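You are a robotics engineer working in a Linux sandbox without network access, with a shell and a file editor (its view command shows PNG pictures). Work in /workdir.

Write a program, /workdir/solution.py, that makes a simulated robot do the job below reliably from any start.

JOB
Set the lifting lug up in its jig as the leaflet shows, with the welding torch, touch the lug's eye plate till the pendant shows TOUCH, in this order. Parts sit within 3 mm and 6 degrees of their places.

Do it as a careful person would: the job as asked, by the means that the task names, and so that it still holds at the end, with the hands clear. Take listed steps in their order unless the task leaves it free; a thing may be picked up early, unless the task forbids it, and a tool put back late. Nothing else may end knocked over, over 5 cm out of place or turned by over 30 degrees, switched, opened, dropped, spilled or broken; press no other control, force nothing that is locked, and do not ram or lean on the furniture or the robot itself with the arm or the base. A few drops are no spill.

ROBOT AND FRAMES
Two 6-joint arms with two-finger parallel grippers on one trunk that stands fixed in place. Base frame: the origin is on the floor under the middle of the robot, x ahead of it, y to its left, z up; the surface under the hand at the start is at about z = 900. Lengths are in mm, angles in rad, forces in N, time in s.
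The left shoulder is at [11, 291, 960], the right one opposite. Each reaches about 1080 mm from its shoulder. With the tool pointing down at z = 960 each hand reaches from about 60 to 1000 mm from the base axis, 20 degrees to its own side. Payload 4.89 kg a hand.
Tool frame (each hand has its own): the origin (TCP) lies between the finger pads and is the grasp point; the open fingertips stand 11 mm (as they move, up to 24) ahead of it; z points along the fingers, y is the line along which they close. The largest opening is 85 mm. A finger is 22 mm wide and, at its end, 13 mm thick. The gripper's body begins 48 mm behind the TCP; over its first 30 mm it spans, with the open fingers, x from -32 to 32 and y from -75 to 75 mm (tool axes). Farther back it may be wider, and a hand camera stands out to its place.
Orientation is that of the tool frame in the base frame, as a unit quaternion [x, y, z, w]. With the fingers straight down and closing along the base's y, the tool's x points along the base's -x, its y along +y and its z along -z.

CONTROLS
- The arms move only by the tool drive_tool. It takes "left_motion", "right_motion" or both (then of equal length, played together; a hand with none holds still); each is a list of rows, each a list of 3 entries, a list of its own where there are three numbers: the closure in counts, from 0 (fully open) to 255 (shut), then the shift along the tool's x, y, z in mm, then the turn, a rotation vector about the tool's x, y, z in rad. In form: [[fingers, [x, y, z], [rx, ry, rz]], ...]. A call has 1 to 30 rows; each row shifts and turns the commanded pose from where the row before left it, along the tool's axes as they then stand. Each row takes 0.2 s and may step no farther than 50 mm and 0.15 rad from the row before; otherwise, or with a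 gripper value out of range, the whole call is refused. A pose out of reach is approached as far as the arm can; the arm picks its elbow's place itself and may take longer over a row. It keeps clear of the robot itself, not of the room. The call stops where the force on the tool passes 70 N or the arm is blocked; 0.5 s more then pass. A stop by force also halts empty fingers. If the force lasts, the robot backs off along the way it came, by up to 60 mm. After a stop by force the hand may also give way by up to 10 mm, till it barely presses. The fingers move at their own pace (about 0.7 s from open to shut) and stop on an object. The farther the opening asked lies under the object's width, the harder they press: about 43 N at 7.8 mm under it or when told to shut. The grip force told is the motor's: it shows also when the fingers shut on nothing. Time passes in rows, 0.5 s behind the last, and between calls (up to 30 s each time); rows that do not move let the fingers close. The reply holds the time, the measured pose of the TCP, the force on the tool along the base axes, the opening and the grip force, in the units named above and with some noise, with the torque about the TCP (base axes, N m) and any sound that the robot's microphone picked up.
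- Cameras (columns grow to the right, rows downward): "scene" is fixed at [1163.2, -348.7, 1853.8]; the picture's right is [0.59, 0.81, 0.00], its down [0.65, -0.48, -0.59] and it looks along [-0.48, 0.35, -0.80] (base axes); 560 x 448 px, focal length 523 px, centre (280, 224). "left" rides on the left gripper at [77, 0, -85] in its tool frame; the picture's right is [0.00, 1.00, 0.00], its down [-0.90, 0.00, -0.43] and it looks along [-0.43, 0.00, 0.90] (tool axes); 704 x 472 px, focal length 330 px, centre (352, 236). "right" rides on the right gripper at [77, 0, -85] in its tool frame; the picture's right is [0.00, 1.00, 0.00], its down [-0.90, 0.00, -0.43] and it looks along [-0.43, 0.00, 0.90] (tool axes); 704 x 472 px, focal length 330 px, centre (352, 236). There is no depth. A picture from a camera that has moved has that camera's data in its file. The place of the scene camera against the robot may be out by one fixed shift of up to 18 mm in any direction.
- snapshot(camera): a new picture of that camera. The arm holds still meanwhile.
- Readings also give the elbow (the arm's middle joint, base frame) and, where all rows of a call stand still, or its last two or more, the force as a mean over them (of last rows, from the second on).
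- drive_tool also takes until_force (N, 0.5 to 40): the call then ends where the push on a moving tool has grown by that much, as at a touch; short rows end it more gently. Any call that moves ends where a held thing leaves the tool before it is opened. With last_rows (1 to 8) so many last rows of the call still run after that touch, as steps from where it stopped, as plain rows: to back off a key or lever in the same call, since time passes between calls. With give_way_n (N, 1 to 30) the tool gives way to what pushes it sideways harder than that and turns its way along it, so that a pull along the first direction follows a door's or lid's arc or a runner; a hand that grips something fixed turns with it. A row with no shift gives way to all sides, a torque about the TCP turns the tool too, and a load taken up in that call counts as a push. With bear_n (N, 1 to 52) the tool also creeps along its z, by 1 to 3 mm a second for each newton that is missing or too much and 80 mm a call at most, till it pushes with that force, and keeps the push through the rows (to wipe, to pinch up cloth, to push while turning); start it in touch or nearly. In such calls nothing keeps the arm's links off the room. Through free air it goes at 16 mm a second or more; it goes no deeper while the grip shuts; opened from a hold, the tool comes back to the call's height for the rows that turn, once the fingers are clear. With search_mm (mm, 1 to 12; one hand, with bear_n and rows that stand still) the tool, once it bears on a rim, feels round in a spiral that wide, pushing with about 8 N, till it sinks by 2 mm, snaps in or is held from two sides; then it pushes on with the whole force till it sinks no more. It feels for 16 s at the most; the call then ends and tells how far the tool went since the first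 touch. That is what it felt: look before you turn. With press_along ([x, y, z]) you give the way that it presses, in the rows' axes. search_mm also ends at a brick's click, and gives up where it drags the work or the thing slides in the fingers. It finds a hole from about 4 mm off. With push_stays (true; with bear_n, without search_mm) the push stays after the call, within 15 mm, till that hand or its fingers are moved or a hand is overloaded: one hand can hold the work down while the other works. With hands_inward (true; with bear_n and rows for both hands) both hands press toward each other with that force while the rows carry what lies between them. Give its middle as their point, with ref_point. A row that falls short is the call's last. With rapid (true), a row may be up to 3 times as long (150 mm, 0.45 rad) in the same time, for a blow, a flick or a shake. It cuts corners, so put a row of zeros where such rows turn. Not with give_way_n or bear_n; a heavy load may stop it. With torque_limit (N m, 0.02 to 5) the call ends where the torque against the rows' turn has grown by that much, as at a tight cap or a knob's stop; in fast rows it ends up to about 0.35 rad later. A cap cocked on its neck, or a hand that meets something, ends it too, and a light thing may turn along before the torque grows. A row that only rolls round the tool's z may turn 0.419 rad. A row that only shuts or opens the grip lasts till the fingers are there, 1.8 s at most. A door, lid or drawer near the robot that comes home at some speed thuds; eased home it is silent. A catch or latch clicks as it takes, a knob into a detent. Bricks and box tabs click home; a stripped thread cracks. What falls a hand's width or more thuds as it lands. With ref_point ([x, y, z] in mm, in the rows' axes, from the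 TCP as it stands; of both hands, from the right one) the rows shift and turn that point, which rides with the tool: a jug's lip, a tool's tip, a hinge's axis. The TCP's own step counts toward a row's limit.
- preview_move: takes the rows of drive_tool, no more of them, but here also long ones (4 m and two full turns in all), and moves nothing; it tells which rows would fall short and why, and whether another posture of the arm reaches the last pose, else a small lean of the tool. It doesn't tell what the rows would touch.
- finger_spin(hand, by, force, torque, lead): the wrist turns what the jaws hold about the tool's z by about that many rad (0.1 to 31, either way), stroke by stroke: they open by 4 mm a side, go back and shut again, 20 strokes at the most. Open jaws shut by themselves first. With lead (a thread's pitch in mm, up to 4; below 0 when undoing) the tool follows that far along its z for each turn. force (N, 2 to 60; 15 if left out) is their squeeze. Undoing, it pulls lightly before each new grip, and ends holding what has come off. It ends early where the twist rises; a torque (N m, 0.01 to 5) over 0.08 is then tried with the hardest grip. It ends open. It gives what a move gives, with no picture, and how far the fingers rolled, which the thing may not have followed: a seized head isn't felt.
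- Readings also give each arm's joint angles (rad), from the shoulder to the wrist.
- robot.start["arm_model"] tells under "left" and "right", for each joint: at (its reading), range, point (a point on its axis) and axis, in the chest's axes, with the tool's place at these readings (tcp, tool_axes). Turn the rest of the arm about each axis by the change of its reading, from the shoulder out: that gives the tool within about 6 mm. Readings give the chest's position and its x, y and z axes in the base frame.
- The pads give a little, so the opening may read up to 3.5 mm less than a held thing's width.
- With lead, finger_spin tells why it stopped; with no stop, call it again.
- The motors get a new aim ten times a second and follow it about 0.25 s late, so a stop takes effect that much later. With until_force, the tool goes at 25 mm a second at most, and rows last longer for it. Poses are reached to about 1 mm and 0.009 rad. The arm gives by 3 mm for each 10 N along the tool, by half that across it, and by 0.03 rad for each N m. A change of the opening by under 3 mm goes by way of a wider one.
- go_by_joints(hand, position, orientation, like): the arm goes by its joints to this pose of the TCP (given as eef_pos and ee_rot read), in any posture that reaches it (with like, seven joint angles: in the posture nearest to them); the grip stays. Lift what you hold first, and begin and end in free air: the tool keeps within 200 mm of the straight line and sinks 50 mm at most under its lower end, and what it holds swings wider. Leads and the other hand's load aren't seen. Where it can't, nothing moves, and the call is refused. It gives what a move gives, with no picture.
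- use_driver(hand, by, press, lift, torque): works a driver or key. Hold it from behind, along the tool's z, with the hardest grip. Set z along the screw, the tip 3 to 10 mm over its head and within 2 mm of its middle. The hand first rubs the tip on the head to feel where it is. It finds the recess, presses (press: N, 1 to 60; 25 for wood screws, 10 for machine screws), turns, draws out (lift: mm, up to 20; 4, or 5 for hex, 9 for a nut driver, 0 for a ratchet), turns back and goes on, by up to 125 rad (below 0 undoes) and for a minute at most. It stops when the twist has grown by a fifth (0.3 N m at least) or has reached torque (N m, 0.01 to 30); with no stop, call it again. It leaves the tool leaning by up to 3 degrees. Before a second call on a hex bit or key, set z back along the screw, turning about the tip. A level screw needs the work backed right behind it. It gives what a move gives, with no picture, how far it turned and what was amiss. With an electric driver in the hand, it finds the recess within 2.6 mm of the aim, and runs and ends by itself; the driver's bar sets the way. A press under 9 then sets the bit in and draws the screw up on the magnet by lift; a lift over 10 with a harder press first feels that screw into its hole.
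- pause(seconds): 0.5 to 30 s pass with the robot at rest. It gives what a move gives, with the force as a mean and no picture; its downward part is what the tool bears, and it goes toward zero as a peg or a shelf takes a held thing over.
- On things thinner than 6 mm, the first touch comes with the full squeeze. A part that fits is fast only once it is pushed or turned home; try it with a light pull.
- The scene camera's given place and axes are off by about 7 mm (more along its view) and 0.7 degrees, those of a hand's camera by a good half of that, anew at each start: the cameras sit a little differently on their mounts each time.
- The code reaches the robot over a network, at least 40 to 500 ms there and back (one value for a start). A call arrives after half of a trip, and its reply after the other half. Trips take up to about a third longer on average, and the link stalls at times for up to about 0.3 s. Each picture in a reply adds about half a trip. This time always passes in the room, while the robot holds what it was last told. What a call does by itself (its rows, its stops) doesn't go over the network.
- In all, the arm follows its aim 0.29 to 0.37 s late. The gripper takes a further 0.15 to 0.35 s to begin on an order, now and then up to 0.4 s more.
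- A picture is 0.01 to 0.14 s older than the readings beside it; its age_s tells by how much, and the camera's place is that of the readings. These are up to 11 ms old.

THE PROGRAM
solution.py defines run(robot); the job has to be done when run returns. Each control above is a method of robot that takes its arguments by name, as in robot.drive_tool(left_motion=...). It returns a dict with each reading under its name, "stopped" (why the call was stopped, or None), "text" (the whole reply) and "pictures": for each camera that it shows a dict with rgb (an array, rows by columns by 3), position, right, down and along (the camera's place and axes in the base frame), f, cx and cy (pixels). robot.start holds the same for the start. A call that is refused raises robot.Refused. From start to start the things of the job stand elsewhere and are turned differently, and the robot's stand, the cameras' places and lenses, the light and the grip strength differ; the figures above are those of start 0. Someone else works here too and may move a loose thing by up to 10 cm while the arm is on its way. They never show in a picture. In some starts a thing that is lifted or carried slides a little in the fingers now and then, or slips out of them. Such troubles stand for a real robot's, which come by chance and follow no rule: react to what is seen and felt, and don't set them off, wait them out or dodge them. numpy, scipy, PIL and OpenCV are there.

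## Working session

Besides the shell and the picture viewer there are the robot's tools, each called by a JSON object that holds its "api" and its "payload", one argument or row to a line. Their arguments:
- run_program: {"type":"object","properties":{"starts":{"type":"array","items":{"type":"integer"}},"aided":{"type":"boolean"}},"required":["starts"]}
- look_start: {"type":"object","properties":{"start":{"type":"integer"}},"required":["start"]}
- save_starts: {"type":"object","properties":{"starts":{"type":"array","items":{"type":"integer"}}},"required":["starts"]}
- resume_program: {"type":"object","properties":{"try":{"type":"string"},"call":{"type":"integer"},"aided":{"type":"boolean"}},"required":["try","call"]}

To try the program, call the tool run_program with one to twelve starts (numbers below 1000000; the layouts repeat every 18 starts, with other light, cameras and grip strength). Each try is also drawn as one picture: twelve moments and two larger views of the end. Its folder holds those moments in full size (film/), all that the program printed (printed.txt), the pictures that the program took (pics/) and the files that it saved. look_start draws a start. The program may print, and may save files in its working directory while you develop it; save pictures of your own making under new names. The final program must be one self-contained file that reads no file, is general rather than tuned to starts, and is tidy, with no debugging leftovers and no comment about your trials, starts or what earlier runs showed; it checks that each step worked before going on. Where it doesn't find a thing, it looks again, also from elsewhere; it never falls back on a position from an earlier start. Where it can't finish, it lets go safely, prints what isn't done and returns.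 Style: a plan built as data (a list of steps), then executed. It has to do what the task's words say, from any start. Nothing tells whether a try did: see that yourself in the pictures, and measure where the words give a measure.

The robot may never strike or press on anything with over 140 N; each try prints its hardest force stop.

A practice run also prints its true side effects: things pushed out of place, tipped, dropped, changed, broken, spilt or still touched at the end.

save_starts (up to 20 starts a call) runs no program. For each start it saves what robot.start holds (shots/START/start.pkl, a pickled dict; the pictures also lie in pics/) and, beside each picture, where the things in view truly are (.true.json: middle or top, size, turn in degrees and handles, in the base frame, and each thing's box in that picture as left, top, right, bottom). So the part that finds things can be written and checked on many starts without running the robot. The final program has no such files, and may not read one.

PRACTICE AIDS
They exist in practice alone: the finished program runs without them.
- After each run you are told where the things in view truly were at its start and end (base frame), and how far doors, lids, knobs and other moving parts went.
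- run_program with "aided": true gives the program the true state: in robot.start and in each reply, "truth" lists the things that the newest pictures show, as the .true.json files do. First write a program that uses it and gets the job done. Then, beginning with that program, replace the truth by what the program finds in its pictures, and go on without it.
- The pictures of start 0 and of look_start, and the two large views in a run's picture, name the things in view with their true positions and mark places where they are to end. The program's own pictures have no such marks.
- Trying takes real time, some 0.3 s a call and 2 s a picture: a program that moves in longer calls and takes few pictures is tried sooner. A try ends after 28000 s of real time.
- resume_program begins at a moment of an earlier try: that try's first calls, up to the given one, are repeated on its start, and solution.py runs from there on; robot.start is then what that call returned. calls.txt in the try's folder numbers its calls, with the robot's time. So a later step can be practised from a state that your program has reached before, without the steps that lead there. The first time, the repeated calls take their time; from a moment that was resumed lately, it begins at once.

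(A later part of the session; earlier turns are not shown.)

```bash
cd /workdir; cat dev/p4_cell.py
```

```text
# ---------------------------------------------------------------- the parts and how they are held

# A grasp: the tool's pose in the part's frame, the part's width there, the opening, and a cost.
Grasp = namedtuple("Grasp", "pose width opening cost")
Load = namedtuple("Load", "shape pose width name")
# A part: the grasps for setting it in; its poses on the lug (whose frame is the pad's, with y toward the post),
# how far it may be off there, how deep it goes in and how wide of its seat it comes down; its places on the
# board and the depth of their slots; the attitudes in which it may lie about, those in which it lies flat,
# the lines on which it can be pinched then (a point, the way of closing and the width), and the rolls that
# leave it looking the same.
Part = namedtuple("Part", "shape grasps seats slack depth berth rests slot fallen flat lines rolls", defaults=[(0,)])


def grasp(tips, yaw, width, opening, cost, lean=0.0, roll=0.0):
    """The grasp that has the closed fingertips at this point."""
    return Grasp(back(pointing(tips, yaw, lean, roll), finger_reach(width)), width, opening, cost)


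@lru_cache(None)
def pinches(name):
    """The grasps from all round a part's lines, the firmest first."""
    part, found = PARTS[name], []
    for (point, way, width), angle, flip, aside, past in itertools.product(
            part.lines, range(0, 360, 10), (0, 180), (-10, 0, 10), (1.4, 4.5, 9)):
        tips = pose(*point) @ way @ pose(pitch=angle) @ pose(aside, 0, past, flip)
        x, y, z = put(inv(tips), part.shape.skin).T
        on_pads, in_palm = (abs(x) < 11) & (z < 0), (abs(x) < 22) & (z < -38)
        if not in_palm.any() and abs(y[on_pads]).max(initial=0) < width / 2 + 1:
            cost = (9 - past) / 8 + abs(aside) / 20 + norm(point - part.shape.middle) / 30
            found += [Grasp(back(tips, finger_reach(width)), width, min(width + more, 85), cost + dearer)
                      for more, dearer in ((12, 0), (5, 0.8))]
    return sorted(found, key=lambda g: g.cost)


PAD_OPENING = 66
PAD_GRASPS = [grasp((end * x, aside, 4 - depth), 90 - 90 * end * side, 56, PAD_OPENING,
                    (37 - x) / 60 + (6.5 - depth) / 3 + abs(roll) / 8 + abs(aside) / 8 + (side < 0) * 0.8, roll=roll)
              for end, x, side, depth, roll, aside in itertools.product(
                  (1, -1), (37, 28, 15), (1, -1), (6.5, 5, 3.5), (0, 6, -6), (0, 2.5, -2.5))]
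PIN_GRASPS = [Grasp(back(pointing((x, 0, 0), yaw, lean), finger_reach(28) - 8), 28, 40,
                    (x + 13) / 30 + abs(lean) / 40 + yaw / 300)
              for x, yaw, lean in itertools.product((-13, -5), (0, 180), range(-40, 41, 10))]
PIN_ROLLS = (0, 20, -20, 30, -30, 40, -40)
UPRIGHT = (3, 0.5, 0.5, 2, 1, 1)
ON_A_FACE = (0, 90), (0, -90)
ALONG_X, ALONG_Y, ALONG_Z, ACROSS_SLOPE = pose(yaw=90), pose(), pose(roll=90), pose(pitch=-36) @ pose(yaw=90)
OUTER_GUSSET = Part(
    GUSSET, [grasp((9.5, 0, z), yaw, 5, 20, yaw / 360 + (z - 7) / 4) for z in (7, 17) for yaw in (0, 180)],
    seats=[pose(0, -15, 4, -90)], slack=UPRIGHT, depth=7.6, berth=4,
    rests=[pose(x, 48, 18, yaw) for yaw in (90, -90) for x in (-38, -98)], slot=11.6,
    fallen=lying(GUSSET, 15, *ON_A_FACE, *((pitch, 0) for pitch in (0, 54, -54, 90, -90, 126, 180))),
    flat=lying(GUSSET, 30, *ON_A_FACE),
    lines=[((0, 0, 10), ALONG_Y, 5), ((-6, 0, 21), ALONG_Y, 5), ((0, 0, 9.5), ALONG_X, 23), ((0, 0, 4), ALONG_X, 23),
           ((-3.7, 0, 11.2), ALONG_Z, 37.6), ((0, 0, 6), ACROSS_SLOPE, 25.7)])
PARTS = {
    "pad": Part(
        PAD, PAD_GRASPS,
        seats=[pose(), pose(yaw=180)], slack=(0.5, 0.5, 1, 0.5, 0.5, 0.5), depth=15, berth=0,
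        rests=[], slot=0,
        fallen=lying(PAD, 7, (0, 0), (0, 30), (20, 0), (0, 90)), flat=lying(PAD, 30, (0, 0), (0, 180)),
        lines=[((x, 0, 0), ALONG_Y, 56) for x in (0, 25, -25, 42, -42)] + [((0, y, 0), ALONG_Z, 8) for y in (15, -15)],
        rolls=(0, 180)),
    "eye plate": Part(
        EYE, [grasp((0, 0, 44), yaw, 6, 25, 0) for yaw in (0, 180)],
        seats=[pose(z=4), pose(z=4, yaw=180)], slack=UPRIGHT, depth=7.6, berth=0,
        rests=[pose(55, 48, 17.7, yaw) for yaw in (0, 180)], slot=16,
        fallen=lying(EYE, 8, (0, 90), (0, 70), (0, 110), (0, 0), (95, 0), (29, 0)), flat=lying(EYE, 30, *ON_A_FACE),
        lines=[((x, 0, z), ALONG_Y, 6) for x, z in ((0, 30), (12, 38), (-12, 38), (0, 10))]
        + [((0, 0, z), ALONG_X, width) for z, width in ((35, 47), (50, 44.3), (12, 50.6))]
        + [((0, 0, 31.2), ALONG_Z, 77.6)]),
    "inner gusset": OUTER_GUSSET._replace(seats=[pose(0, 15, 4, 90)]),
    "outer gusset": OUTER_GUSSET,
    "pin": Part(
        PIN, PIN_GRASPS,
        seats=[pose(0, -3, 52, 90)], slack=(5, 1, 1, 0, 0.3, 1), depth=78, berth=0,
        rests=[pose(64.5, -52, 30, 90)], slot=0,
        fallen=lying(PIN, 6, (4.4, 0)) + lying(PIN, 360, (-90, 0)), flat=lying(PIN, 30, (4.4, 0)),
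        lines=[((x, 0, 0), ALONG_Y, width) for x, width in ((-11, 28), (20, 16), (50, 16))],
        rolls=range(0, 360, 3)),
}
SHAPES = {name: thing.shape for name, thing in (KINDS | PARTS).items()}
FURNITURE = ("leaflet", "pendant", "steel angle")
LUG_ON_JIG = pose(0, -10, 20)
SEATED = (2.5, 5)
IN_FINGERS = np.array([1, 0, 1, 0, 1, 0])
# Overviews of the bench: the point looked at, the tool's yaw and the camera's tilt.
OUTLOOKS = [((500, -120), 0, 0), ((800, -50), 20, 28), ((500, 230), 90, 30), ((600, -330), -40, 10),
            ((620, 60), 45, 24), ((420, -150), -90, 15), ((860, 120), 40, 40)]


# ---------------------------------------------------------------- the work cell

class Cell:
    """The robot, and what it knows of the things on the bench."""

    def __init__(self, robot):
        self.robot, self.readings = robot, dict(robot.start)
        self.right, self.left = Hand(self, "right"), Hand(self, "left")
        self.grid = None
        self.poses, self.seated, self.reached = {}, [], set()
        self.doubted, self.missed, self.album = {}, [], {}
        self.lost_at = self.torch_home = self.handover = None
        self.troubled = False

    def call(self, control, **arguments):
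        reply = getattr(self.robot, control)(**arguments)
        self.readings.update(reply)
        return reply

    @property
    def level(self):
        return BENCH if self.grid is None else self.grid[2, 3]

    @property
    def lug(self):
        return self.poses["pad"] if self.seated else self.poses["jig"] @ LUG_ON_JIG

    @property
    def achieved(self):
        in_hand = {"torch"} if self.left.load and not self.right.load or "touch" in self.reached else set()
        return {*self.seated, *self.reached} - {"torch"} | in_hand

    def on_board(self, name):
        return name in self.poses and all(abs((inv(self.poses["board"]) @ self.poses[name])[:2, 3]) < (130, 85))

    def off_seat(self, name):
        """How far a part is from its seat, as a distance and an angle."""
        seats = [self.lug @ seat for seat in PARTS[name].seats]
        poses = [self.poses[name] @ pose(roll=roll) for roll in PARTS[name].rolls] if name in self.poses else []
        return min((apart(T, S) for T in poses for S in seats), key=sum, default=(np.inf, np.inf))

    def free_rests(self, name):
        others = [self.poses[n] for n in PARTS if n != name and n in self.poses]
        rests = [self.poses["board"] @ rest for rest in PARTS[name].rests]
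        return [rest for rest in rests if all(apart(rest, T)[0] > 25 for T in others)]

    def things(self, *but):
        return [(SHAPES[n], T) for n, T in self.poses.items() if n not in but] + [(TABLE, pose(z=self.level))]

    def room(self, T, width, *but):
        """The right arm's room at this pose; it keeps a wider berth round the furniture."""
        furniture = [(SHAPES[n], self.poses[n]) for n in FURNITURE if n in self.poses]
        if not self.right.reaches(T) or self.right.gap_to_other(T) < 25:
            return -99
        return min(self.right.gap(T, self.things(*but, *FURNITURE), width, enough=3),
                   self.right.gap(T, furniture, width, enough=9) - 6)

    def update(self, name, T):
        """Notes where a thing is; what stands on it goes along."""
        if name in self.poses:
            riders = {"jig": self.seated, "board": [n for n in PARTS if self.on_board(n)]}
            for rider in set(riders.get(name, [])) & set(self.poses):
                self.poses[rider] = T @ inv(self.poses[name]) @ self.poses[rider]
        self.poses[name] = T

    def remember(self, subject, views):
        """Keeps pictures from a time when the places of all parts are known."""
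        if set(PARTS) <= set(self.poses):
            self.album[subject] = views, dict(self.poses)

    def overview(self, point, yaw, tilt):
        self.right.travel(watching((*point, self.level), 490, yaw, tilt))
        return self.right.look()

    def inspect(self, shape, T, but=(), distance=215, count=2):
        """Close pictures of a thing from different sides."""
        hand, points = self.right, put(T, shape.skin[::len(shape.skin) // 60 + 1])
        options, views, sides = [], [], []
        for yaw, tilt, farther in itertools.product(range(-180, 180, 30), (18, 35, 50), (0, 70)):
            W = watching(put(T, shape.middle), distance + farther, yaw, tilt)
            if hand.reaches(W) and hand.leeway(W) > 20:
                eye = (W @ LENS)[:3, 3]
                hidden = np.any([s.hides(put(inv(P), points), put(inv(P), eye)) for s, P in self.things(*but)], 0)
                turn = abs(hand.posture(W)[2] - hand.posture(hand.pose)[2])
                options.append((hidden.mean() + tilt / 150 + farther / 300 + turn / 900, unit(eye - points.mean(0)), W))
        for _ in range(3 if options else 0):
            for _, side, W in sorted(options, key=lambda o: o[0]):
                if len(views) < count and all(side @ other < np.cos(np.radians(27)) for other in sides) and hand.route(W):
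                    hand.travel(W)
                    views.append(hand.look())
                    sides.append(side)
            if views:
                return views
            hand.sidestep()
        raise Failed("there is no place to look from")

    def guesses(self, name):
        """Where a thing may be: where it was, then wherever the overviews show something like it."""
        kind, outlooks = KINDS[name], OUTLOOKS
        if name in self.poses:
            yield self.poses[name]
            outlooks = sorted(OUTLOOKS, key=lambda o: norm(self.poses[name][:2, 3] - o[0]))
        for outlook in outlooks:
            for T, score in find(kind, [self.overview(*outlook)], self.level)[:1]:
                if score > kind.good - 0.12:
                    yield T

    def locate(self, name):
        """Measures a thing from close by; gives the pictures."""
        kind = KINDS[name]
        for guess in self.guesses(name):
            self.update(name, guess)
            own = [name, *self.seated] if name == "jig" else [name]
            views = self.inspect(NOZZLE if name == "torch" else kind.shape, guess, own, 290 if name == "board" else 215)
            if len(self.right.sightings) < 12:
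                self.grid = calibrate(self.right.sightings)
            T, score = fit(kind.shape, guess, views, kind.slack, self.things(name), FAR)
            if score <= kind.good and kind.slack != FLAT:
                propped = hunt(kind.shape, guess, views, guess @ pose(*kind.point), (10, 10, 3, 8, 5, 5))
                T, score = best_fit(kind.shape, propped, views, ASKEW, self.things(name))
            if score > kind.good:
                self.update(name, T)
                if name in ("jig", "board"):
                    self.remember(name, views)
                return views
        raise Failed(f"the {name} was not found")

    def still_there(self, name, views, others=()):
        """Whether these pictures show a thing where it was; once found again at that place, it is trusted."""
        here = self.poses[name]
        T, score = fit(SHAPES[name], here, views, (2, 2, 0.3, 0.3, 0.3, 2), [*self.things(name), *others])
        if score > 0.45 and np.hypot(*apart(T, here)) < 3:
            return True
        before = self.doubted.pop(name, None)
        if before is not None and np.hypot(*apart(before, here)) < 3:
            return True
        self.doubted[name] = here
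        return False

    def judge(self, name, views, margin):
        """A part's pose in or over its seat and its score; standing proud has to score better by the margin."""
        part, others = PARTS[name], self.things(name)
        seat, way_out = self.lug @ part.seats[0], np.array([-1, 0, 0]) if name == "pin" else UP
        T, score = fit(part.shape, seat, views, part.slack, others, NEAR)
        guesses = [seat @ pose(*way_out * d) for d in np.arange(3.8, min(part.depth, 30) + 1, 3.8)]
        proud, likelier = best_fit(part.shape, guesses, views, part.slack, others, NEAR)
        return (proud, likelier) if likelier > score + margin else (T, score)

    def check_lug(self, *new):
        """Measures the jig, and notes which parts sit in it as they should."""
        views, self.troubled = self.locate("jig"), False
        expected, self.seated = [name for name in PARTS if name in (*self.seated, *new)], []
        for name in expected:
            margin, enough = (0.08, 0.5) if name in new else (0.15, 0.38)
            T, score = self.judge(name, views, margin)
            if score < enough + 0.05 or apart(T, self.lug @ PARTS[name].seats[0])[0] > 2.5:
                closer = self.inspect(SHAPES[name], self.lug @ PARTS[name].seats[0], [name], 185)
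                T, score = self.judge(name, closer, margin)
            self.poses[name] = T
            if score < enough:
                self.lost_at = self.poses.pop(name)[:3, 3]
            elif np.less(self.off_seat(name), SEATED).all():
                self.seated.append(name)

    def examine(self, name, guess, anyhow=False):
        """Looks closely for a part at or near this pose; tells whether it was found."""
        part, things = PARTS[name], self.things(name)
        views = self.inspect(part.shape, guess, [name], count=3)
        middle = np.r_[put(guess, part.shape.middle)[:2], self.level]
        found = [refine(part.shape, guess, views, things)]
        best = lambda: max(found, key=lambda f: f[1])
        searches = [(part.fallen, 0, 0.7), (tumbled(part.shape), 0, 0.7), (tumbled(part.shape), 16, 0.6)]
        for attitudes, raised, good in searches if anyhow else searches[:1]:
            if best()[1] < good:
                near = rummage(part.shape, attitudes, views, things, middle + raised * UP, 30, 2.5, 10)
                found += near + [refine(part.shape, T, views, things) for T, _ in near[:2]]
                found.append(refine(part.shape, best()[0], views, things))
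        T, score = best()
        if score < 0.57 or len(views) < 2:
            return False
        T = max((T @ pose(roll=roll) for roll in part.rolls), key=lambda P: P[2, 2])
        self.poses[name] = rested(part.shape, T, things, part.flat)
        return True

    def changed_places(self):
        """Takes the kept pictures anew; gives the places where something has turned up since."""
        hand, marked = self.right, []
        for views, poses in self.album.values():
            moved = [(SHAPES[n], T) for a, b in ((poses, self.poses), (self.poses, poses)) for n, T in a.items()
                     if n not in b or np.hypot(*apart(T, b[n])) > 3]
            for old in views:
                with suppress(Failed):
                    hand.travel(old.hiders[0][1])
                    hand.settle(old.hiders[0][1], 1)
                    view = hand.look()
                    marked.append((view, view.news(old, moved)))
        return novelties(marked, np.r_[self.lost_at[:2], self.level])

    def seek(self, name):
        """Looks for a part that may lie anyhow: where things have changed, round where it was lost, and farther out."""
        part, examined, self.right.closure = PARTS[name], [], 0
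        self.locate("jig")
        for place in self.changed_places()[:3]:
            with suppress(Failed):
                if self.examine(name, pose(*place) @ pose(*-part.shape.middle), True):
                    return
        for offset in [(0, 0), *circle(220, n=6)]:
            middle = np.r_[self.lost_at[:2] + offset, self.level]
            middle[0] = max(middle[0], 360)
            with suppress(Failed):
                views = self.inspect(PATCH, pose(*middle), distance=280, count=3)
                for T, score in rummage(part.shape, part.fallen, views, self.things(name), middle, 150, 3.5, 20)[:5]:
                    if score > 0.38 and all(apart(T, other)[0] > 30 for other in examined):
                        examined.append(T)
                        if self.examine(name, T):
                            return
        raise Failed(f"the {name} was not found")

    def locate_part(self, name):
        """Finds a part: half way in its seat, in its place on the board, where it was left, or anywhere about."""
        part = PARTS[name]
        if name in self.poses and np.less(self.off_seat(name), (35, 5)).all():
            return
        if part.rests and (name not in self.poses or self.on_board(name)):
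            views = self.locate("board")
            found = [best_fit(part.shape, [rest @ pose(along) for along in (0, -5, 5)], views, part.slack,
                              self.things(*PARTS), NEAR) for rest in self.free_rests(name)]
            # Seen along its length, an empty slot looks much like a plate that stands in it.
            misses = lambda T: sum(norm((T - P)[:2, 3]) < 25 for P in self.missed)
            noted = lambda T: name in self.poses and apart(T, self.poses[name])[0] < 20
            if found := [(score + 0.15 * noted(T), T) for T, score in found if score > 0.58 + 0.12 * misses(T)]:
                self.poses[name] = max(found, key=lambda f: f[0])[1]
                return
        if name in self.poses:
            if self.examine(name, self.poses[name]):
                return
            self.lost_at = self.poses.pop(name)[:3, 3]
        self.seek(name)
```

```bash
cd /workdir; cat dev/p5_steps.py | head -260
```

```text
# ---------------------------------------------------------------- steps: setting up the lug

HOVER = 85
FINGERTIPS = box((-11, 11), (-1, 1), (1,))
PARKED, CLEAR = pointing((330, 560, 1350), 0), pointing((400, -250, 1250), 0)
# Gaps between the pin's head and the eye plate: with its tip clear of the plate, through it, and held by the post.
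PIN_CLEAR, PIN_THROUGH, PIN_HELD = 83, 64, 21


def survey(cell):
    """Calibrates the right camera and finds what stands on the bench."""
    for hand in (cell.left, cell.right):
        hand.go(shifted(hand.pose, UP * max(0, 1330 - hand.pose[2, 3])))
    cell.left.look()
    cell.left.go(PARKED)
    views = []
    for outlook in OUTLOOKS:
        views.append(cell.overview(*outlook))
        if len(views) < 3:
            continue
        cell.grid = calibrate(cell.right.sightings)
        for view, (name, kind) in itertools.product(views if len(views) == 3 else views[-1:], KINDS.items()):
            if name not in cell.poses:
                found = find(kind, [view, *(v for v in views if v is not view)], cell.level)
                cell.poses.update({name: T for T, score in found[:1] if score > kind.good})
        missing = [name for name in KINDS if name not in cell.poses and name != "steel angle"]
        if not missing:
            break
    if set(missing) - {"pad"}:
        raise Failed("not found: " + ", ".join(missing))
    cell.lost_at = cell.poses["board"][:3, 3]
    for name, nth in (("eye plate", 0), ("inner gusset", 0), ("outer gusset", 1), ("pin", 0)):
        cell.poses[name] = cell.poses["board"] @ PARTS[name].rests[nth]
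    cell.remember("bench", views[:3])
    cell.check_lug()


def room_to_take(cell, name, g, lies):
    """The room for a grasp on a part that lies so; less where such a grasp has failed before."""
    T, room = lies @ g.pose, 3
    if slant(T) > STEEPEST or put(T, FINGERTIPS * [1, g.width / 2, finger_reach(g.width)])[:, 2].min() < cell.level - 1:
        return -99
    way = [(T, g.width), *((back(T, d), g.opening) for d in (0, 30, 60)), (shifted(T, 30 * UP), g.width)]
    for P, width in way:
        if room > -1:
            room = min(room, cell.room(P, width, name))
    return min(room, 2) - 0.7 * sum(np.hypot(*apart(T, P)) < 12 for P in cell.missed)


def choose_grasp(cell, name):
    """The grasp that leaves the most room both where the part lies and where it goes, or None."""
    part, best = PARTS[name], (-4, None)
    for g in sorted(part.grasps, key=lambda g: g.cost):
        if 2 - g.cost <= best[0]:
            break
        room = room_to_take(cell, name, g, cell.poses[name])
        if room > -1 and room - g.cost > best[0]:
            merit = min(room, choose_seat(cell, name, g.pose, g.width)[0]) - g.cost
            best = max(best, (merit, g), key=lambda b: b[0])
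    return best[1]


def choose_seat(cell, name, tool, width):
    """The way round in which a part goes in best with the tool so placed on it, and the room for that."""
    seats = [cell.lug @ seat for seat in PARTS[name].seats]
    return max(((min(cell.room(shifted(S @ tool, UP * d), width + 8, name) for d in (0, 25)), S) for S in seats),
               key=lambda s: s[0])


def choose_slot(cell, name, tool, width):
    """The free slot of the board that takes the part deepest with the tool so placed on it, and how far
    the part then stands proud; or None."""
    for proud, rest in itertools.product(np.arange(0, PARTS[name].slot - 3, 2), cell.free_rests(name)):
        T = shifted(rest @ tool, UP * proud)
        way = (T, shifted(T, 25 * UP), shifted(T, 50 * UP), back(T, 40))
        if all(cell.room(P, width + 8, name) > 0 for P in way):
            return rest, proud
    return None


def choose_pinch(cell, name, lies, for_slot):
    """The best way to pinch a part that lies so, if asked such that it can go into a slot; or None."""
    best = (-9, None)
    for g in pinches(name):
        merit = -g.cost - slant(lies @ g.pose) / 60
        if merit + 1.5 <= best[0] or for_slot and slant(g.pose) > STEEPEST:
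            continue
        room = min(1.5, room_to_take(cell, name, g, lies))
        if room > -0.5 and merit + room > best[0]:
            slot = choose_slot(cell, name, g.pose, g.width) if for_slot else (None, 0)
            if slot:
                best = max(best, (merit + room - slot[1] / 8, g), key=lambda b: b[0])
    return best[1]


def choose_spot(cell, name, tool, width):
    """The part's pose just over a free spot of the bench, from which it comes to lie flat and handy."""
    part, board = PARTS[name], cell.poses["board"][:3, 3]
    spots = board + prism(list(itertools.product(range(60, 241, 20), range(-100, 201, 20))), 2, 0)
    free = np.min([shape.distance(put(inv(T), spots + 5 * UP)) for shape, T in cell.things(name)[:-1]], axis=0)
    spot, options = spots[free.argmax()], []
    for flat in (shifted(attitude, spot) for attitude in part.flat):
        T = righted(flat @ tool, 40) @ inv(tool)
        T = shifted(T, UP * (cell.level + 1 - put(T, part.shape.skin)[:, 2].min()))
        for rise in (0, 3, 6, 12):
            if apart(T, flat)[1] < 65 and cell.room(shifted(T @ tool, rise * UP), width + 20, name) > 0:
                options.append((apart(T, flat)[1] + 3 * rise + apart(T @ tool, cell.right.pose)[1] / 50, T, flat))
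                break
    for _, T, flat in sorted(options, key=lambda o: o[0]):
        if not part.slot or choose_pinch(cell, name, flat, True):
            return T
    raise Failed(f"there is no place to lay the {name} down")


def ways_out(cell, name):
    """The headings and lengths of the free slides that bring a lying part more into the open, the best first."""
    shape, lies, things = SHAPES[name], cell.poses[name], cell.things(name)
    middle, sunk, ways = put(lies, shape.middle), min(0, clearance([(shape, lies)], things)), []
    distances = lambda by: [s.distance(put(inv(T), [middle + by]))[0] for s, T in things[:-1]]
    for yaw in heading(things[np.argmin(distances(0))][1][:3, 0]) + np.arange(0, 360, 45):
        ahead = pose(yaw=yaw)[:3, 0]
        free = lambda d: clearance([(shape, shifted(lies, d * ahead + UP))], things) > sunk - 1.5
        for length in itertools.takewhile(free, range(5, 46, 5)):
            gain = sum(min(distances(length * ahead + up * UP)) - min(distances(up * UP)) for up in (15, 45))
            if length % 15 == 0 and gain > 6 and (middle + length * ahead)[0] > 330:
                ways.append((gain, yaw, length))
    return [way[1:] for way in sorted(ways, reverse=True)[:6]]


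def choose_drag(cell, name):
    """The tool poses between which the shut fingers, set on a flat part, draw it into the open; or None."""
    shape, lies = SHAPES[name], cell.poses[name]
    heights = put(lies, shape.skin)[:, 2]
    top = np.r_[put(lies, shape.middle)[:2], heights.max()]
    ways = ways_out(cell, name) if np.ptp(heights) < 9 else []
    for (yaw, length), turn in itertools.product(ways, (0, 180, 90, -90, 45, -45, 135, -135)):
        at = lambda d: back(pointing(top + d * pose(yaw=yaw)[:3, 0], yaw + turn), finger_reach(0))
        way = [*map(at, range(0, length + 1, 5)), *(back(at(d), up) for d in (0, length) for up in (25, 50))]
        if all(apart(at(0), P)[0] > 4 for P in cell.missed) and all(cell.room(T, 0, name) > 1 for T in way):
            return at(0), at(length)
    return None


def drag(cell, name, start, end):
    """Draws a flat part along under the shut fingers; it follows them about half of the way."""
    hand = cell.right
    cell.missed.append(start)
    hand.closure = SHUT
    hand.travel(back(start, 70))
    if not hand.move(back(start, 5), step=4, until_force=4):
        hand.move(*[hand.pose] * 10, shifted(hand.pose, (end - start)[:3, 3]), step=3, bear_n=6)
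        cell.poses[name] = shifted(cell.poses[name], (end - start)[:3, 3] / 2)
    withdraw(hand)


def choose_sweep(cell, name):
    """The tool poses between which the shut fingers push a lying part into the open; or None."""
    part, lies = [(SHAPES[name], cell.poses[name])], cell.poses[name]
    for yaw, length in ways_out(cell, name):
        frame, best = pose(*put(lies, SHAPES[name].middle), yaw), (0, None)
        x, _, z = put(inv(frame) @ lies, SHAPES[name].skin).T
        for lean, turn, height, aside in itertools.product(
                (0, 30, -30), range(0, 360, 90), np.linspace(z.min() + 1.5, z.max() - 1.5, 6), np.arange(-18, 19, 1.5)):
            at = lambda d: back(frame @ pose(x.min() - 14 + d, aside, height, 0, -lean) @ pointing((0, 0, 0), turn),
                                finger_reach(0))
            merit = 3 - abs(lean) / 40 - abs(aside) / 30 - sum(np.hypot(*apart(at(0), P)) < 8 for P in cell.missed)
            if merit <= best[0] or cell.room(at(0), 0) < 0.5:
                continue
            overlap = -min(clearance([(gripper(0), at(d))], part) for d in (10, 16, 22))
            way = [*map(at, range(0, length + 11, 5)), *(back(at(d), up) for d in (0, length + 10) for up in (25, 50))]
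            for T in way:
                if (merit := min(merit, overlap - 1 - abs(lean) / 40 - abs(aside) / 30)) > best[0]:
                    merit = min(merit, 2 * cell.room(T, 0, name))
            best = max(best, (merit, (at(0), at(length + 10))), key=lambda b: b[0])
        if best[1]:
            return best[1]
    return None


def sweep(cell, name, start, end):
    """Pushes a lying part with the shut fingers."""
    hand = cell.right
    cell.missed.append(start)
    hand.closure = SHUT
    hand.travel(back(start, 70))
    hand.settle(back(start, 50), 1)
    if not hand.move(back(start, 3), step=4, until_force=4):
        hand.settle(start)
        hand.move(end, step=2, until_force=6)
        cell.poses[name] = shifted(cell.poses[name], 0.8 * (hand.pose - start)[:3, 3])
        hand.move(between(hand.pose, start, 0.06))
    withdraw(hand)


def pick(cell, name, g):
    """Shuts on a thing that has been located, unless it was moved meanwhile."""
    hand, T = cell.right, cell.poses[name] @ g.pose
    centred = pointing(g.pose[:3, 3] * [1, 0, 1], heading(-g.pose[:3, 0])) if g.opening == PAD_OPENING else g.pose
    cell.missed.append(T)
    hand.closure = hand.counts(g.opening)
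    hand.travel(back(T, 60))
    if not cell.still_there(name, [hand.look()]):
        raise Failed(f"the {name} is no longer where it was")
    hand.settle(back(T, 32), 1.2)
    if hand.move(back(T, 3), step=5, until_force=5):
        hand.go(back(hand.pose, 60))
        raise Failed(f"something is in the way at the {name}")
    hand.settle(T)
    error = untwist(inv(hand.pose) @ T) * IN_FINGERS
    hand.grip(Load(SHAPES[name], twist(error) @ inv(centred), g.width, name))
    cell.missed.clear()
    del cell.poses[name]


def lift(hand):
    hand.go(shifted(hand.pose, 20 * UP), step=5)
    hand.go(shifted(hand.pose, 40 * UP), step=20)


def measure_hold(hand, view):
    """Finds how the held part sits in the fingers: it may have slid down, or swung if it is held by its edges."""
    shape, held = hand.load.shape, hand.held
    slack = {PAD: (3, 2, 3, 5, 6, 1), PIN: (3, 0.5, 3, 0, 5, 0.5)}.get(shape, (0.7, 0.5, 3, 0.5, 2, 0.5))
    guesses = [shifted(held, -slide * UP) for slide in range(3, 22, 3)]
    if pinched := shape in (EYE, GUSSET) and hand.width > 15:
        slack = (1, 0.7, 1, 1.5, 1, 1)
        guesses += hunt(shape, held, [view], hand.pose @ pose(z=20), (1.5, 0.5, 1.5, 1, 12, 1))
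    T, score = fit(shape, held, [view], slack, reaches=FAR if shape in (PAD, PIN) else NEAR)
    moved, likelier = best_fit(shape, guesses, [view], slack, reaches=NEAR)
    risen = max(0, (put(moved, shape.middle) - put(held, shape.middle))[2])
    if likelier > max(score + 0.03 + 0.02 * risen, 0.6):
        hand.note_hold(moved)
    elif score > 0.6 and (pinched or shape in (PAD, PIN) or (held - T)[2, 3] > 3):
        hand.note_hold(T)


def bring(cell, place):
    """Carries the held part to the tool pose that place() gives, and checks the hold and the jig from there."""
    hand = cell.right
    for _ in range(3):
        hand.travel(place())
        view = hand.look()
        measure_hold(hand, view)
        if cell.still_there("jig", [view], [(hand.load.shape, hand.held)]):
            return
        cell.check_lug()
    raise Failed("the jig does not stay where it is")


def feel_in(hand, seat, depth, proud=0):
    """Lowers the held part from just over its seat, feeling round for the opening; tells whether it went in."""
    height, down = lambda: (hand.held - seat)[2, 3], -UP @ hand.pose[:3, :3]
    hand.drive([np.r_[down, 0, 0, 0]] * int(height() - proud + 3), until_force=4)
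    for radius in (3, 6, 0):
        if height() < proud + 1.5:
            return True
        engaged = height() > depth - 2 and hand.hemmed_in(seat[:3, 1])
        if engaged or height() < depth - 2:
```

```bash
cd /workdir; cat dev/p5_steps.py | tail -n +261; cat dev/dbg.py
```

```text
            hand.press(-UP, 8)
        if engaged or height() < min(5 + proud, depth - 4):
            return True
        if radius:
            hand.rest(bear_n=8, search_mm=radius, press_along=down.tolist())
    return False


def insert(cell, seat, part):
    """Lowers the held part into its seat, with the hand close beside what stands there; tells whether it went home."""
    hand, depth = cell.right, part.depth
    above = lambda height, aside=0: hand.holding(seat @ pose(aside, 0, height))
    hand.settle(above(HOVER, part.berth), 2.0)
    if not hand.move(above(depth + 17, part.berth), step=5, until_force=4):
        for aside in (0, -1.2, 1.2, -0.6) if part.berth else (0,):
            hand.settle(above(depth + 16, aside), 0.8)
            if not hand.move(above(depth + 3, aside), step=3, until_force=4):
                hand.settle(above(depth + 3), 0.7)
                break
    return abs(inv(seat) @ hand.held)[0, 3] < 2.5 and feel_in(hand, seat, depth)


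def let_go(cell, name, opening):
    cell.poses[name] = cell.right.held
    cell.right.open(opening)


def withdraw(hand):
    hand.go(back(hand.pose, 40), step=8)
    hand.go(shifted(hand.pose, UP * 40))
    hand.closure = 0


def stand_in_slot(cell, name):
    """Lowers the held part into a slot of the board; tells whether it went in."""
    hand, depth = cell.right, PARTS[name].slot
    choose = lambda: choose_slot(cell, name, inv(hand.load.pose), hand.width)
    if slot := choose():
        hand.travel(hand.holding(slot[0] @ pose(z=50)))
        measure_hold(hand, hand.look())
    if not (slot and (slot := choose())):
        return False
    rest, proud = slot
    above = lambda height, aside=0: hand.holding(rest @ pose(0, aside, height))
    hand.travel(above(50))
    if not hand.move(above(depth + 7), step=4, until_force=3):
        for aside in (0, 1.2, -1.2, 2.4, -2.4, 0):
            hand.settle(above(depth + 6, aside), 0.6)
            if not hand.move(above(max(depth - 4, proud), aside), step=1, until_force=3):
                break
    if feel_in(hand, rest, depth, proud):
        return True
    hand.go(above(50), step=10)
    return False


def set_down(cell, name):
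    """Stands the held part in a slot of the board, or else lays it on a free spot of the bench."""
    hand = cell.right
    if not (slotted := stand_in_slot(cell, name)):
        T = hand.holding(choose_spot(cell, name, inv(hand.load.pose), hand.width))
        hand.travel(shifted(T, 50 * UP))
        hand.move(T, step=3, until_force=3)
    let_go(cell, name, hand.width + (8 if slotted else 20))
    withdraw(hand)


def loosen(cell, name):
    """Makes a start on a part that lies awkwardly: pinches it, slides it into the open, or takes out the part
    that was set in last. Tells whether one of these can be done."""
    lies = cell.poses[name]
    if not (g := PARTS[name].slot and choose_pinch(cell, name, lies, True) or choose_pinch(cell, name, lies, False)):
        for choose, slide in ((choose_drag, drag), (choose_sweep, sweep)):
            if stroke := choose(cell, name):
                slide(cell, name, *stroke)
                return True
        if len(cell.seated) < 2 or apart(lies, cell.lug)[0] > 90 or not (g := choose_grasp(cell, cell.seated[-1])):
            return False
        name = cell.seated.pop()
    pick(cell, name, g)
    lift(cell.right)
    return True


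def ready(cell, name, choose):
    """Finds a part and gives the grasp that choose() picks for it; None if it sits in its place or is not yet due.
    A part that lies awkwardly, or did not go in as it was held, is set down anew first."""
    hand, earlier = cell.right, set(itertools.takewhile(name.__ne__, PARTS))
    if cell.left.load:
        put_torch_back(cell)
    for _ in range(6):
        if hand.load:
            set_down(cell, hand.load.name)
        cell.locate_part(name)
        if np.less(cell.off_seat(name), SEATED).all():
            cell.seated.append(name)
            return None
        cell.reached &= {"survey"}
        if chosen := choose():
            if cell.troubled:
                cell.check_lug()
            return chosen if earlier <= set(cell.seated) else None
        if not loosen(cell, name):
            cell.lost_at = cell.poses.pop(name)[:3, 3]
            break
    raise Failed(f"the {name} lies so that it cannot be taken")


def set_part(cell, name):
    """Takes a part and stands it in its seat."""
    hand, part = cell.right, PARTS[name]
    if not (g := ready(cell, name, lambda: choose_grasp(cell, name))):
        return
    pick(cell, name, g)
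    lift(hand)
    seat = lambda: choose_seat(cell, name, inv(hand.load.pose), hand.width)[1]
    for _ in range(2):
        bring(cell, lambda: hand.holding(seat() @ pose(part.berth, 0, HOVER)))
        if insert(cell, seat(), part):
            let_go(cell, name, hand.width + 10)
            withdraw(hand)
            cell.check_lug(name)
            return
        hand.go(shifted(hand.pose, UP * 60), step=10)
    raise Failed(f"the {name} did not go in")


def pin_at(cell, gap, roll=0):
    """The pin's pose with its head this far from the eye plate."""
    return cell.lug @ PARTS["pin"].seats[0] @ pose(-gap, roll=roll)


def pin_gap(cell, T):
    return -(inv(pin_at(cell, 0)) @ T)[0, 3]


def pin_stroke(cell, tool, start):
    """The smallest gap to which the pin can be pushed from this one, with the tool so placed on it."""
    gaps = np.linspace(start, 0, int(start / 2) + 2)
    return min(itertools.takewhile(lambda gap: cell.room(pin_at(cell, gap) @ tool, 36, "pin") > 0.5, gaps),
               default=np.inf)


def choose_pin_grasp(cell, start):
    """The simplest grasp and roll that bring the pin home, or else so far that the post holds it; or None."""
    begun, options = start < PIN_CLEAR, []
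    for g, roll in sorted(itertools.product(PIN_GRASPS, PIN_ROLLS), key=lambda o: o[0].cost + abs(o[1]) / 40):
        tool = pose(roll=roll) @ g.pose
        lies = pin_at(cell, start, roll) if begun else cell.poses["pin"]
        if cell.right.reaches(shifted(pin_at(cell, start) @ tool, HOVER * UP)) and room_to_take(cell, "pin", g, lies) > 0:
            end = pin_stroke(cell, tool, start)
            if end == 0 and cell.right.route(back(lies @ g.pose, 60)):
                return g, roll, lies
            if 0 < end < min(PIN_HELD, start - 1):
                options.append((g, roll, lies))
    return options[0] if options else None


def pin_approach(cell):
    """The tool pose from which the held pin comes most freely before the eye plate."""
    hand = cell.right
    start = hand.holding(pin_at(cell, PIN_CLEAR))
    spots = [hand.holding(pin_at(cell, PIN_CLEAR) @ pose(*by)) for by in ((0, 0, 45), (0, 60, 25), (0, -60, 25))]
    furniture = [(SHAPES[name], cell.poses[name]) for name in FURNITURE if name in cell.poses]
    room = lambda T: min(hand.gap(P, furniture, enough=20) for P in (T, between(T, start, 0.5), shifted(T, 50 * UP)))
    return max((T for T in spots if hand.reaches(T) and hand.gap_to_other(T) > 25), key=room, default=spots[0])


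def thread_pin(cell):
    """Eases the held pin through the eye plate, which stands loose, and tells whether it went. It shifts the way
    that the rim pushes it; where its tip meets the plate's face, it tries higher and lower."""
    hand, along = cell.right, pin_at(cell, 0)[:3, 0]
    hand.settle(hand.holding(pin_at(cell, PIN_CLEAR - 1)), 0.5)
    free, blindly = hand.feel(), itertools.cycle((-2, 4, -6, 8, -4))
    for _ in range(10):
        ahead = pin_gap(cell, hand.held) - PIN_THROUGH
        caught = hand.move(shifted(hand.pose, along * ahead), step=1, until_force=2.5)
        push = np.cross(along, np.cross(hand.feel() - free, along))
        if not caught and norm(push) < 0.7:
            break
        aside = 0.8 * unit(push) if norm(push) > 0.7 or ahead < 10 else next(blindly) * UP
        hand.move(shifted(hand.pose, aside - 3 * caught * along), step=1)
    return not caught


def push_pin(cell, end):
    """Pushes the held pin along the bore up to this gap, giving way to what it meets."""
    hand, along = cell.right, pin_at(cell, 0)[:3, 0]
    ahead = lambda: pin_gap(cell, hand.held) - end
    for _ in range(5):
        if ahead() > 5 and hand.move(shifted(hand.pose, along * ahead()), step=3, until_force=4) and ahead() > 5:
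            hand.press(along, 5, 6)
    for _ in range(3):
        if 0.3 < ahead() < 5:
            hand.move(shifted(hand.pose, along * ahead()), step=1, until_force=4)


def press_pin_home(cell):
    """Slides the open fingers off the pin's head and presses it against the eye plate with their tips."""
    hand, home = cell.right, pin_at(cell, 0)
    at = lambda gap, T=hand.pose: shifted(T, -gap * home[:3, 0])
    touch = next(gap for gap in np.arange(10, 60, 0.5) if clearance([(gripper(8), at(gap))], [(PIN, home)]) > 0)
    if cell.room(at(touch + 8), 38, "pin") > 0:
        hand.go(at(touch + 8), step=8)
        hand.open(8)
        hand.move(at(touch - 1.5), step=0.7, until_force=4)
        hand.go(at(touch + 5), step=0.5)


def set_pin(cell):
    """Pushes the pin home, with a new grip on the way where the hand has too little room beside the jig."""
    hand, begun = cell.right, lambda: np.less(cell.off_seat("pin"), (35, 5)).all()
    start = lambda: pin_gap(cell, cell.poses["pin"]) if begun() else PIN_CLEAR
    if not (chosen := ready(cell, "pin", lambda: choose_pin_grasp(cell, start()))):
        return
    loose = not begun()
    g, roll, cell.poses["pin"] = chosen
    pick(cell, "pin", g)
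    hand.note_hold(hand.held @ pose(roll=-roll))
    if loose:
        lift(hand)
        bring(cell, lambda: pin_approach(cell))
        hand.go(hand.holding(pin_at(cell, PIN_CLEAR)), step=8)
    if not loose or thread_pin(cell):
        push_pin(cell, min(pin_stroke(cell, inv(hand.load.pose), pin_gap(cell, hand.held) - 2), PIN_HELD))
    if pin_gap(cell, hand.held) > PIN_HELD + 2:
        hand.go(shifted(hand.pose, pin_at(cell, PIN_CLEAR)[:3, 3] - hand.held[:3, 3]), step=4)
        hand.go(pin_approach(cell), step=10)
        raise Failed("the pin did not go in")
    let_go(cell, "pin", 38)
    if pin_gap(cell, cell.poses["pin"]) < 5:
        press_pin_home(cell)
    withdraw(hand)
    cell.check_lug("pin")


# ======== debug wrapper (dev only)
import pickle, time, builtins, traceback
np.set_printoptions(precision=1, suppress=True, linewidth=200)
_log = open('log.txt', 'w'); _C = {}
def LOG(*a):
    builtins.print(*a, file=_log, flush=True)
def print(*a):
    LOG('##', *a)
    if not str(a[0]).startswith('done'): builtins.print(*a)
_N = {id(v): k for k, v in globals().copy().items() if isinstance(v, Shape)}
def _d(T): v = untwist(T); return np.r_[v[:3], np.degrees(v[3:])]
def _w(T): return f"{T[:3,3]} y{heading(T[:3,0]):.1f} t{np.degrees(np.arccos(np.clip(abs(T[2,2]),0,1))):.1f}"
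_fit, _find, _look, _call = fit, find, Hand.look, Cell.call
_quiet = [0]
def fit(shape, T, views, *a, **k):
    R, s = _fit(shape, T, views, *a, **k)
    if not _quiet[0]: _C['s'] = s
    if not _quiet[0]: LOG(f"  fit {_N.get(id(shape))} v{[v.n for v in views]} {s:.2f} d{_d(inv(T)@R)} -> {_w(R)}")
    return R, s
def find(kind, views, *a, **k):
    _quiet[0] += 1; t = time.time(); r = _find(kind, views, *a, **k); _quiet[0] -= 1
    LOG(f"  find {_N.get(id(kind.shape))} v{[v.n for v in views]} {[round(float(s),2) for _,s in r]} {_w(r[0][0]) if r else ''} {time.time()-t:.1f}s"); return r
def _lookw(self):
    v = _look(self); c = self.cell; v.n = _C['pic'] = _C.get('pic', 0) + 1; r = _C['reply']
    tr = r.get('truth') or []
    pickle.dump(dict(picture=r['pictures'][self.side], side=self.side, mount=self.mount.copy(), truth=tr, hands=[(h.width, h.pose) for h in (c.right, c.left)],
                     poses=dict(c.poses), load=[h.load and (_N[id(h.load.shape)], h.load.pose) for h in (c.right, c.left)], level=c.level), open(f'v{v.n:03d}.pkl', 'wb'))
    for t in tr:
        if t['name'] in ('lug jig', 'slotted pad', 'eye plate', 'locating pin', 'parts board', 'welding torch', 'torch nozzle', 'leaflet', 'control pendant'):
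            s = (t['centre'], t['yaw'], t['tilt'])
            if _C.get(t['name'], s) != s: LOG('   TRUE', t['name'], *s)
            _C[t['name']] = s
    g = sorted((t['centre'], t['yaw'], t['tilt']) for t in tr if t['name'] == 'gusset')
    _C.setdefault('g', []); new = [x for x in g if x not in _C['g']]; _C['g'] += new
    if new: LOG('   TRUE gusset', new)
    LOG(f" look {v.n} {self.side} call {_C['n']}"); return v
Hand.look = _lookw
_T0 = time.time()
class _Cap(BaseException): pass
def _callw(self, control, **a):
    if time.time() - _T0 > 2500: raise _Cap()
    r = _call(self, control, **a); _C['n'] = _C.get('n', 0) + 1; _C['reply'] = r
    if control == 'drive_tool':
        _C['last'] = f"c{_C['n']} t{r.get('time')} {_w(self.right.pose)} w{self.right.width} rows {len(a.get('right_motion', []))}"
        h = self.left if 'left_motion' in a else self.right
        o = {k: v for k, v in a.items() if 'motion' not in k and k != 'press_along'}
        if o or r['stopped'] or r.get('sound'):
            LOG(f" c{_C['n']} t{r.get('time')} {h.side[0]} {_w(h.pose)} F{h.force} w{h.width} {o} {(r['stopped'] or '')[:110]} {r.get('sound') or ''}")
    return r
Cell.call = _callw
def _wrap(owner, name, show):
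    f = getattr(owner, name) if owner else globals()[name]
    def g(*a, **k):
        t = time.time(); r = f(*a, **k); s = show(r, *a)
        if s: LOG(f"  {name}: {s}" + (f" ({time.time()-t:.0f}s)" if time.time() - t > 8 else ''))
        return r
    setattr(owner, name, g) if owner else globals().__setitem__(name, g)
_thread = thread_pin
def thread_pin(c):
    _C['all'] = 1
    try: return _thread(c)
    finally: _C['all'] = 0
_wrap(Hand, 'settle', lambda r, h, T, *a: f"{_d(inv(T)@h.pose)}" if apart(T, h.pose)[0] > 1.0 else '')
_wrap(Hand, 'shut', lambda r, h: f"w{h.width} F{h.force}")
_wrap(None, 'choose_grasp', lambda r, c, n, *a: f"{n} {_d(r.pose@pose(pitch=180))} cost {r.cost:.2f}" if r else 'NONE')
_wrap(None, 'choose_pinch', lambda r, c, n, l, s: f"{n} slot {s} " + (f"w{r.width}/{r.opening} slant {slant(l@r.pose):.0f} {_d(r.pose)} cost {r.cost:.2f}" if r else 'NONE'))
_wrap(Hand, 'feel', lambda r, *a: str(r))
_wrap(Hand, 'hemmed_in', lambda r, *a: str(r))
_wrap(None, 'feel_in', lambda r, h, s, *a: f"{r} {_d(inv(s)@h.held)}")
_wrap(Cell, 'changed_places', lambda r, *a: f"{len(r)} {r[:4].tolist()}")
_wrap(Hand, 'sidestep', lambda r, h: _w(h.pose))
_wrap(None, 'shows_touch', lambda r, c: f"{r} tip in eye {put(inv(c.poses['eye plate']), put(c.left.held, WIRE_TIP)) - [0, 0, 48]}")
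_wrap(None, 'choose_spot', lambda r, *a: _w(r))
_wrap(None, 'stand_in_slot', lambda r, c, *a: f"{r} {_w(c.right.held)}")
_wrap(Cell, 'examine', lambda r, c, n, *a: f"{r} {_w(c.poses[n]) if r else ''}")
def _hush(name, show):
    f = globals()[name]
    def g(*a, **k):
        _quiet[0] += 1; t = time.time()
        try: r = f(*a, **k)
        finally: _quiet[0] -= 1
        if not _quiet[0]: LOG(f"  {name}: {show(r, *a)} ({time.time()-t:.0f}s)")
        return r
    globals()[name] = g
_hush('rummage', lambda r, s, a, v, *_: f"v{[x.n for x in v]} " + ' '.join(f"{q:.2f}{put(T,s.middle).round()}" for T, q in r[:4]))
_hush('refine', lambda r, s, T, v, *_: f"v{[x.n for x in v]} {r[1]:.2f} d{_d(inv(T)@r[0])} mid {put(r[0],s.middle)}")
_wrap(None, 'choose_pin_grasp', lambda r, c, n, *a: f"{n:.1f} {_d(r[0].pose@pose(pitch=180))} roll {r[1]}" if r else 'NONE')
_wrap(None, 'choose_sweep', lambda r, c, n: f"{n} in jig {put(inv(c.poses['jig'])@c.poses[n], SHAPES[n].middle)} " + (f"{_w(r[0])} -> {r[1][:3,3]}" if r else 'NONE'))
_wrap(None, 'choose_drag', lambda r, c, n: f"{n} " + (f"{_w(r[0])} -> {r[1][:3,3]}" if r else 'NONE'))
_wrap(None, 'thread_pin', lambda r, c: f"{r} off {_d(inv(pin_at(c, PIN_THROUGH))@c.right.held)[:3]}")
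_wrap(None, 'press_pin_home', lambda r, c: 'done')
_wrap(Cell, 'check_lug', lambda r, c, *a: f"{c.seated} pin gap {pin_gap(c, c.poses['pin']):.1f}" if 'pin' in c.seated else '')
_wrap(None, 'push_pin', lambda r, c, e: f"{r} end {e:.1f} gap {pin_gap(c, c.right.held):.1f}")
_wrap(None, 'choose_touch', lambda r, c, *a: f"{Rotation.from_matrix(r[0][:3,:3]).as_euler('ZYX',True)} tip {put(r[0],WIRE_TIP)} n {r[1]*100}")
_wrap(None, 'measure_torch', lambda r, h, *a: f"{h.side} tip {put(h.held,WIRE_TIP)} hold {_d(h.load.pose@pose(pitch=180))} F{h.force} M{np.array(h.reading('moment'))*10}")
_wrap(None, 'calibrate', lambda r, s, *a: f"{len(s)} mount {_d(twist(s[0][0].mount))} level {r[2,3]:.1f}")
_best = best_fit
def best_fit(shape, guesses, views, *a, **k):
    _quiet[0] += 1; R, s = _best(shape, guesses, views, *a, **k); _quiet[0] -= 1
    if not _quiet[0] and R is not None and (shape is TORCH or s > _C.get('s', 0) or len(guesses) not in (2, 4, 7)): LOG(f"  best {_N.get(id(shape))} v{[v.n for v in views]} {s:.2f} d{_d(inv(guesses[0])@R)} -> {_w(R)}")
    return R, s
_Cinit = Cell.__init__
def _init(self, robot):
    _Cinit(self, robot)
    if 'RESUME' in globals():
        s = pickle.loads(RESUME); _C['n'] = s.pop('n')
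        for h, (m, cl, ld) in zip((self.right, self.left), s.pop('hands')):
            h.mount[:] = m; h.closure = cl; h.load = ld and Load(globals()[ld[0]], *ld[1:])
        self.right.sightings = [None] * 12; self.__dict__.update(s)
Cell.__init__ = _init
def _step(st):
    def f(c, *a):
        LOG(f"## {st.goal} call {_C.get('n')} t{c.readings['time']} cpu{time.process_time():.0f}")
        pickle.dump(dict(poses=c.poses, seated=c.seated, reached=c.reached, grid=c.grid, torch_home=c.torch_home, lost_at=c.lost_at, handover=c.handover, n=_C.get('n'),
            hands=[(h.mount, h.closure, h.load and (_N[id(h.load.shape)], *h.load[1:])) for h in (c.right, c.left)]), open(f"state{_C.get('n', 0):03d}.pkl", 'wb'))
        try: st.action(c, *a)
        except Failed: raise
        except Exception: LOG('BUG', traceback.format_exc()); builtins.print('BUG', traceback.format_exc()[-300:]); raise
    return st._replace(action=f)
PLAN[:] = map(_step, PLAN)
_wrap(None, 'insert', lambda r, c, s, *a: f"{r} {_d(inv(s)@c.right.pose@c.right.load.pose)}")
_run = run
def run(robot):
    t = time.time()
    try: _run(robot)
    except _Cap: builtins.print('CUT OFF by the practice time cap')
    except Exception: LOG(traceback.format_exc()); builtins.print(traceback.format_exc()[-600:])
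    builtins.print('calls', _C.get('n'), 'pics', _C.get('pic'), 'real', round(time.time() - t), 'cpu', round(time.process_time()))
```

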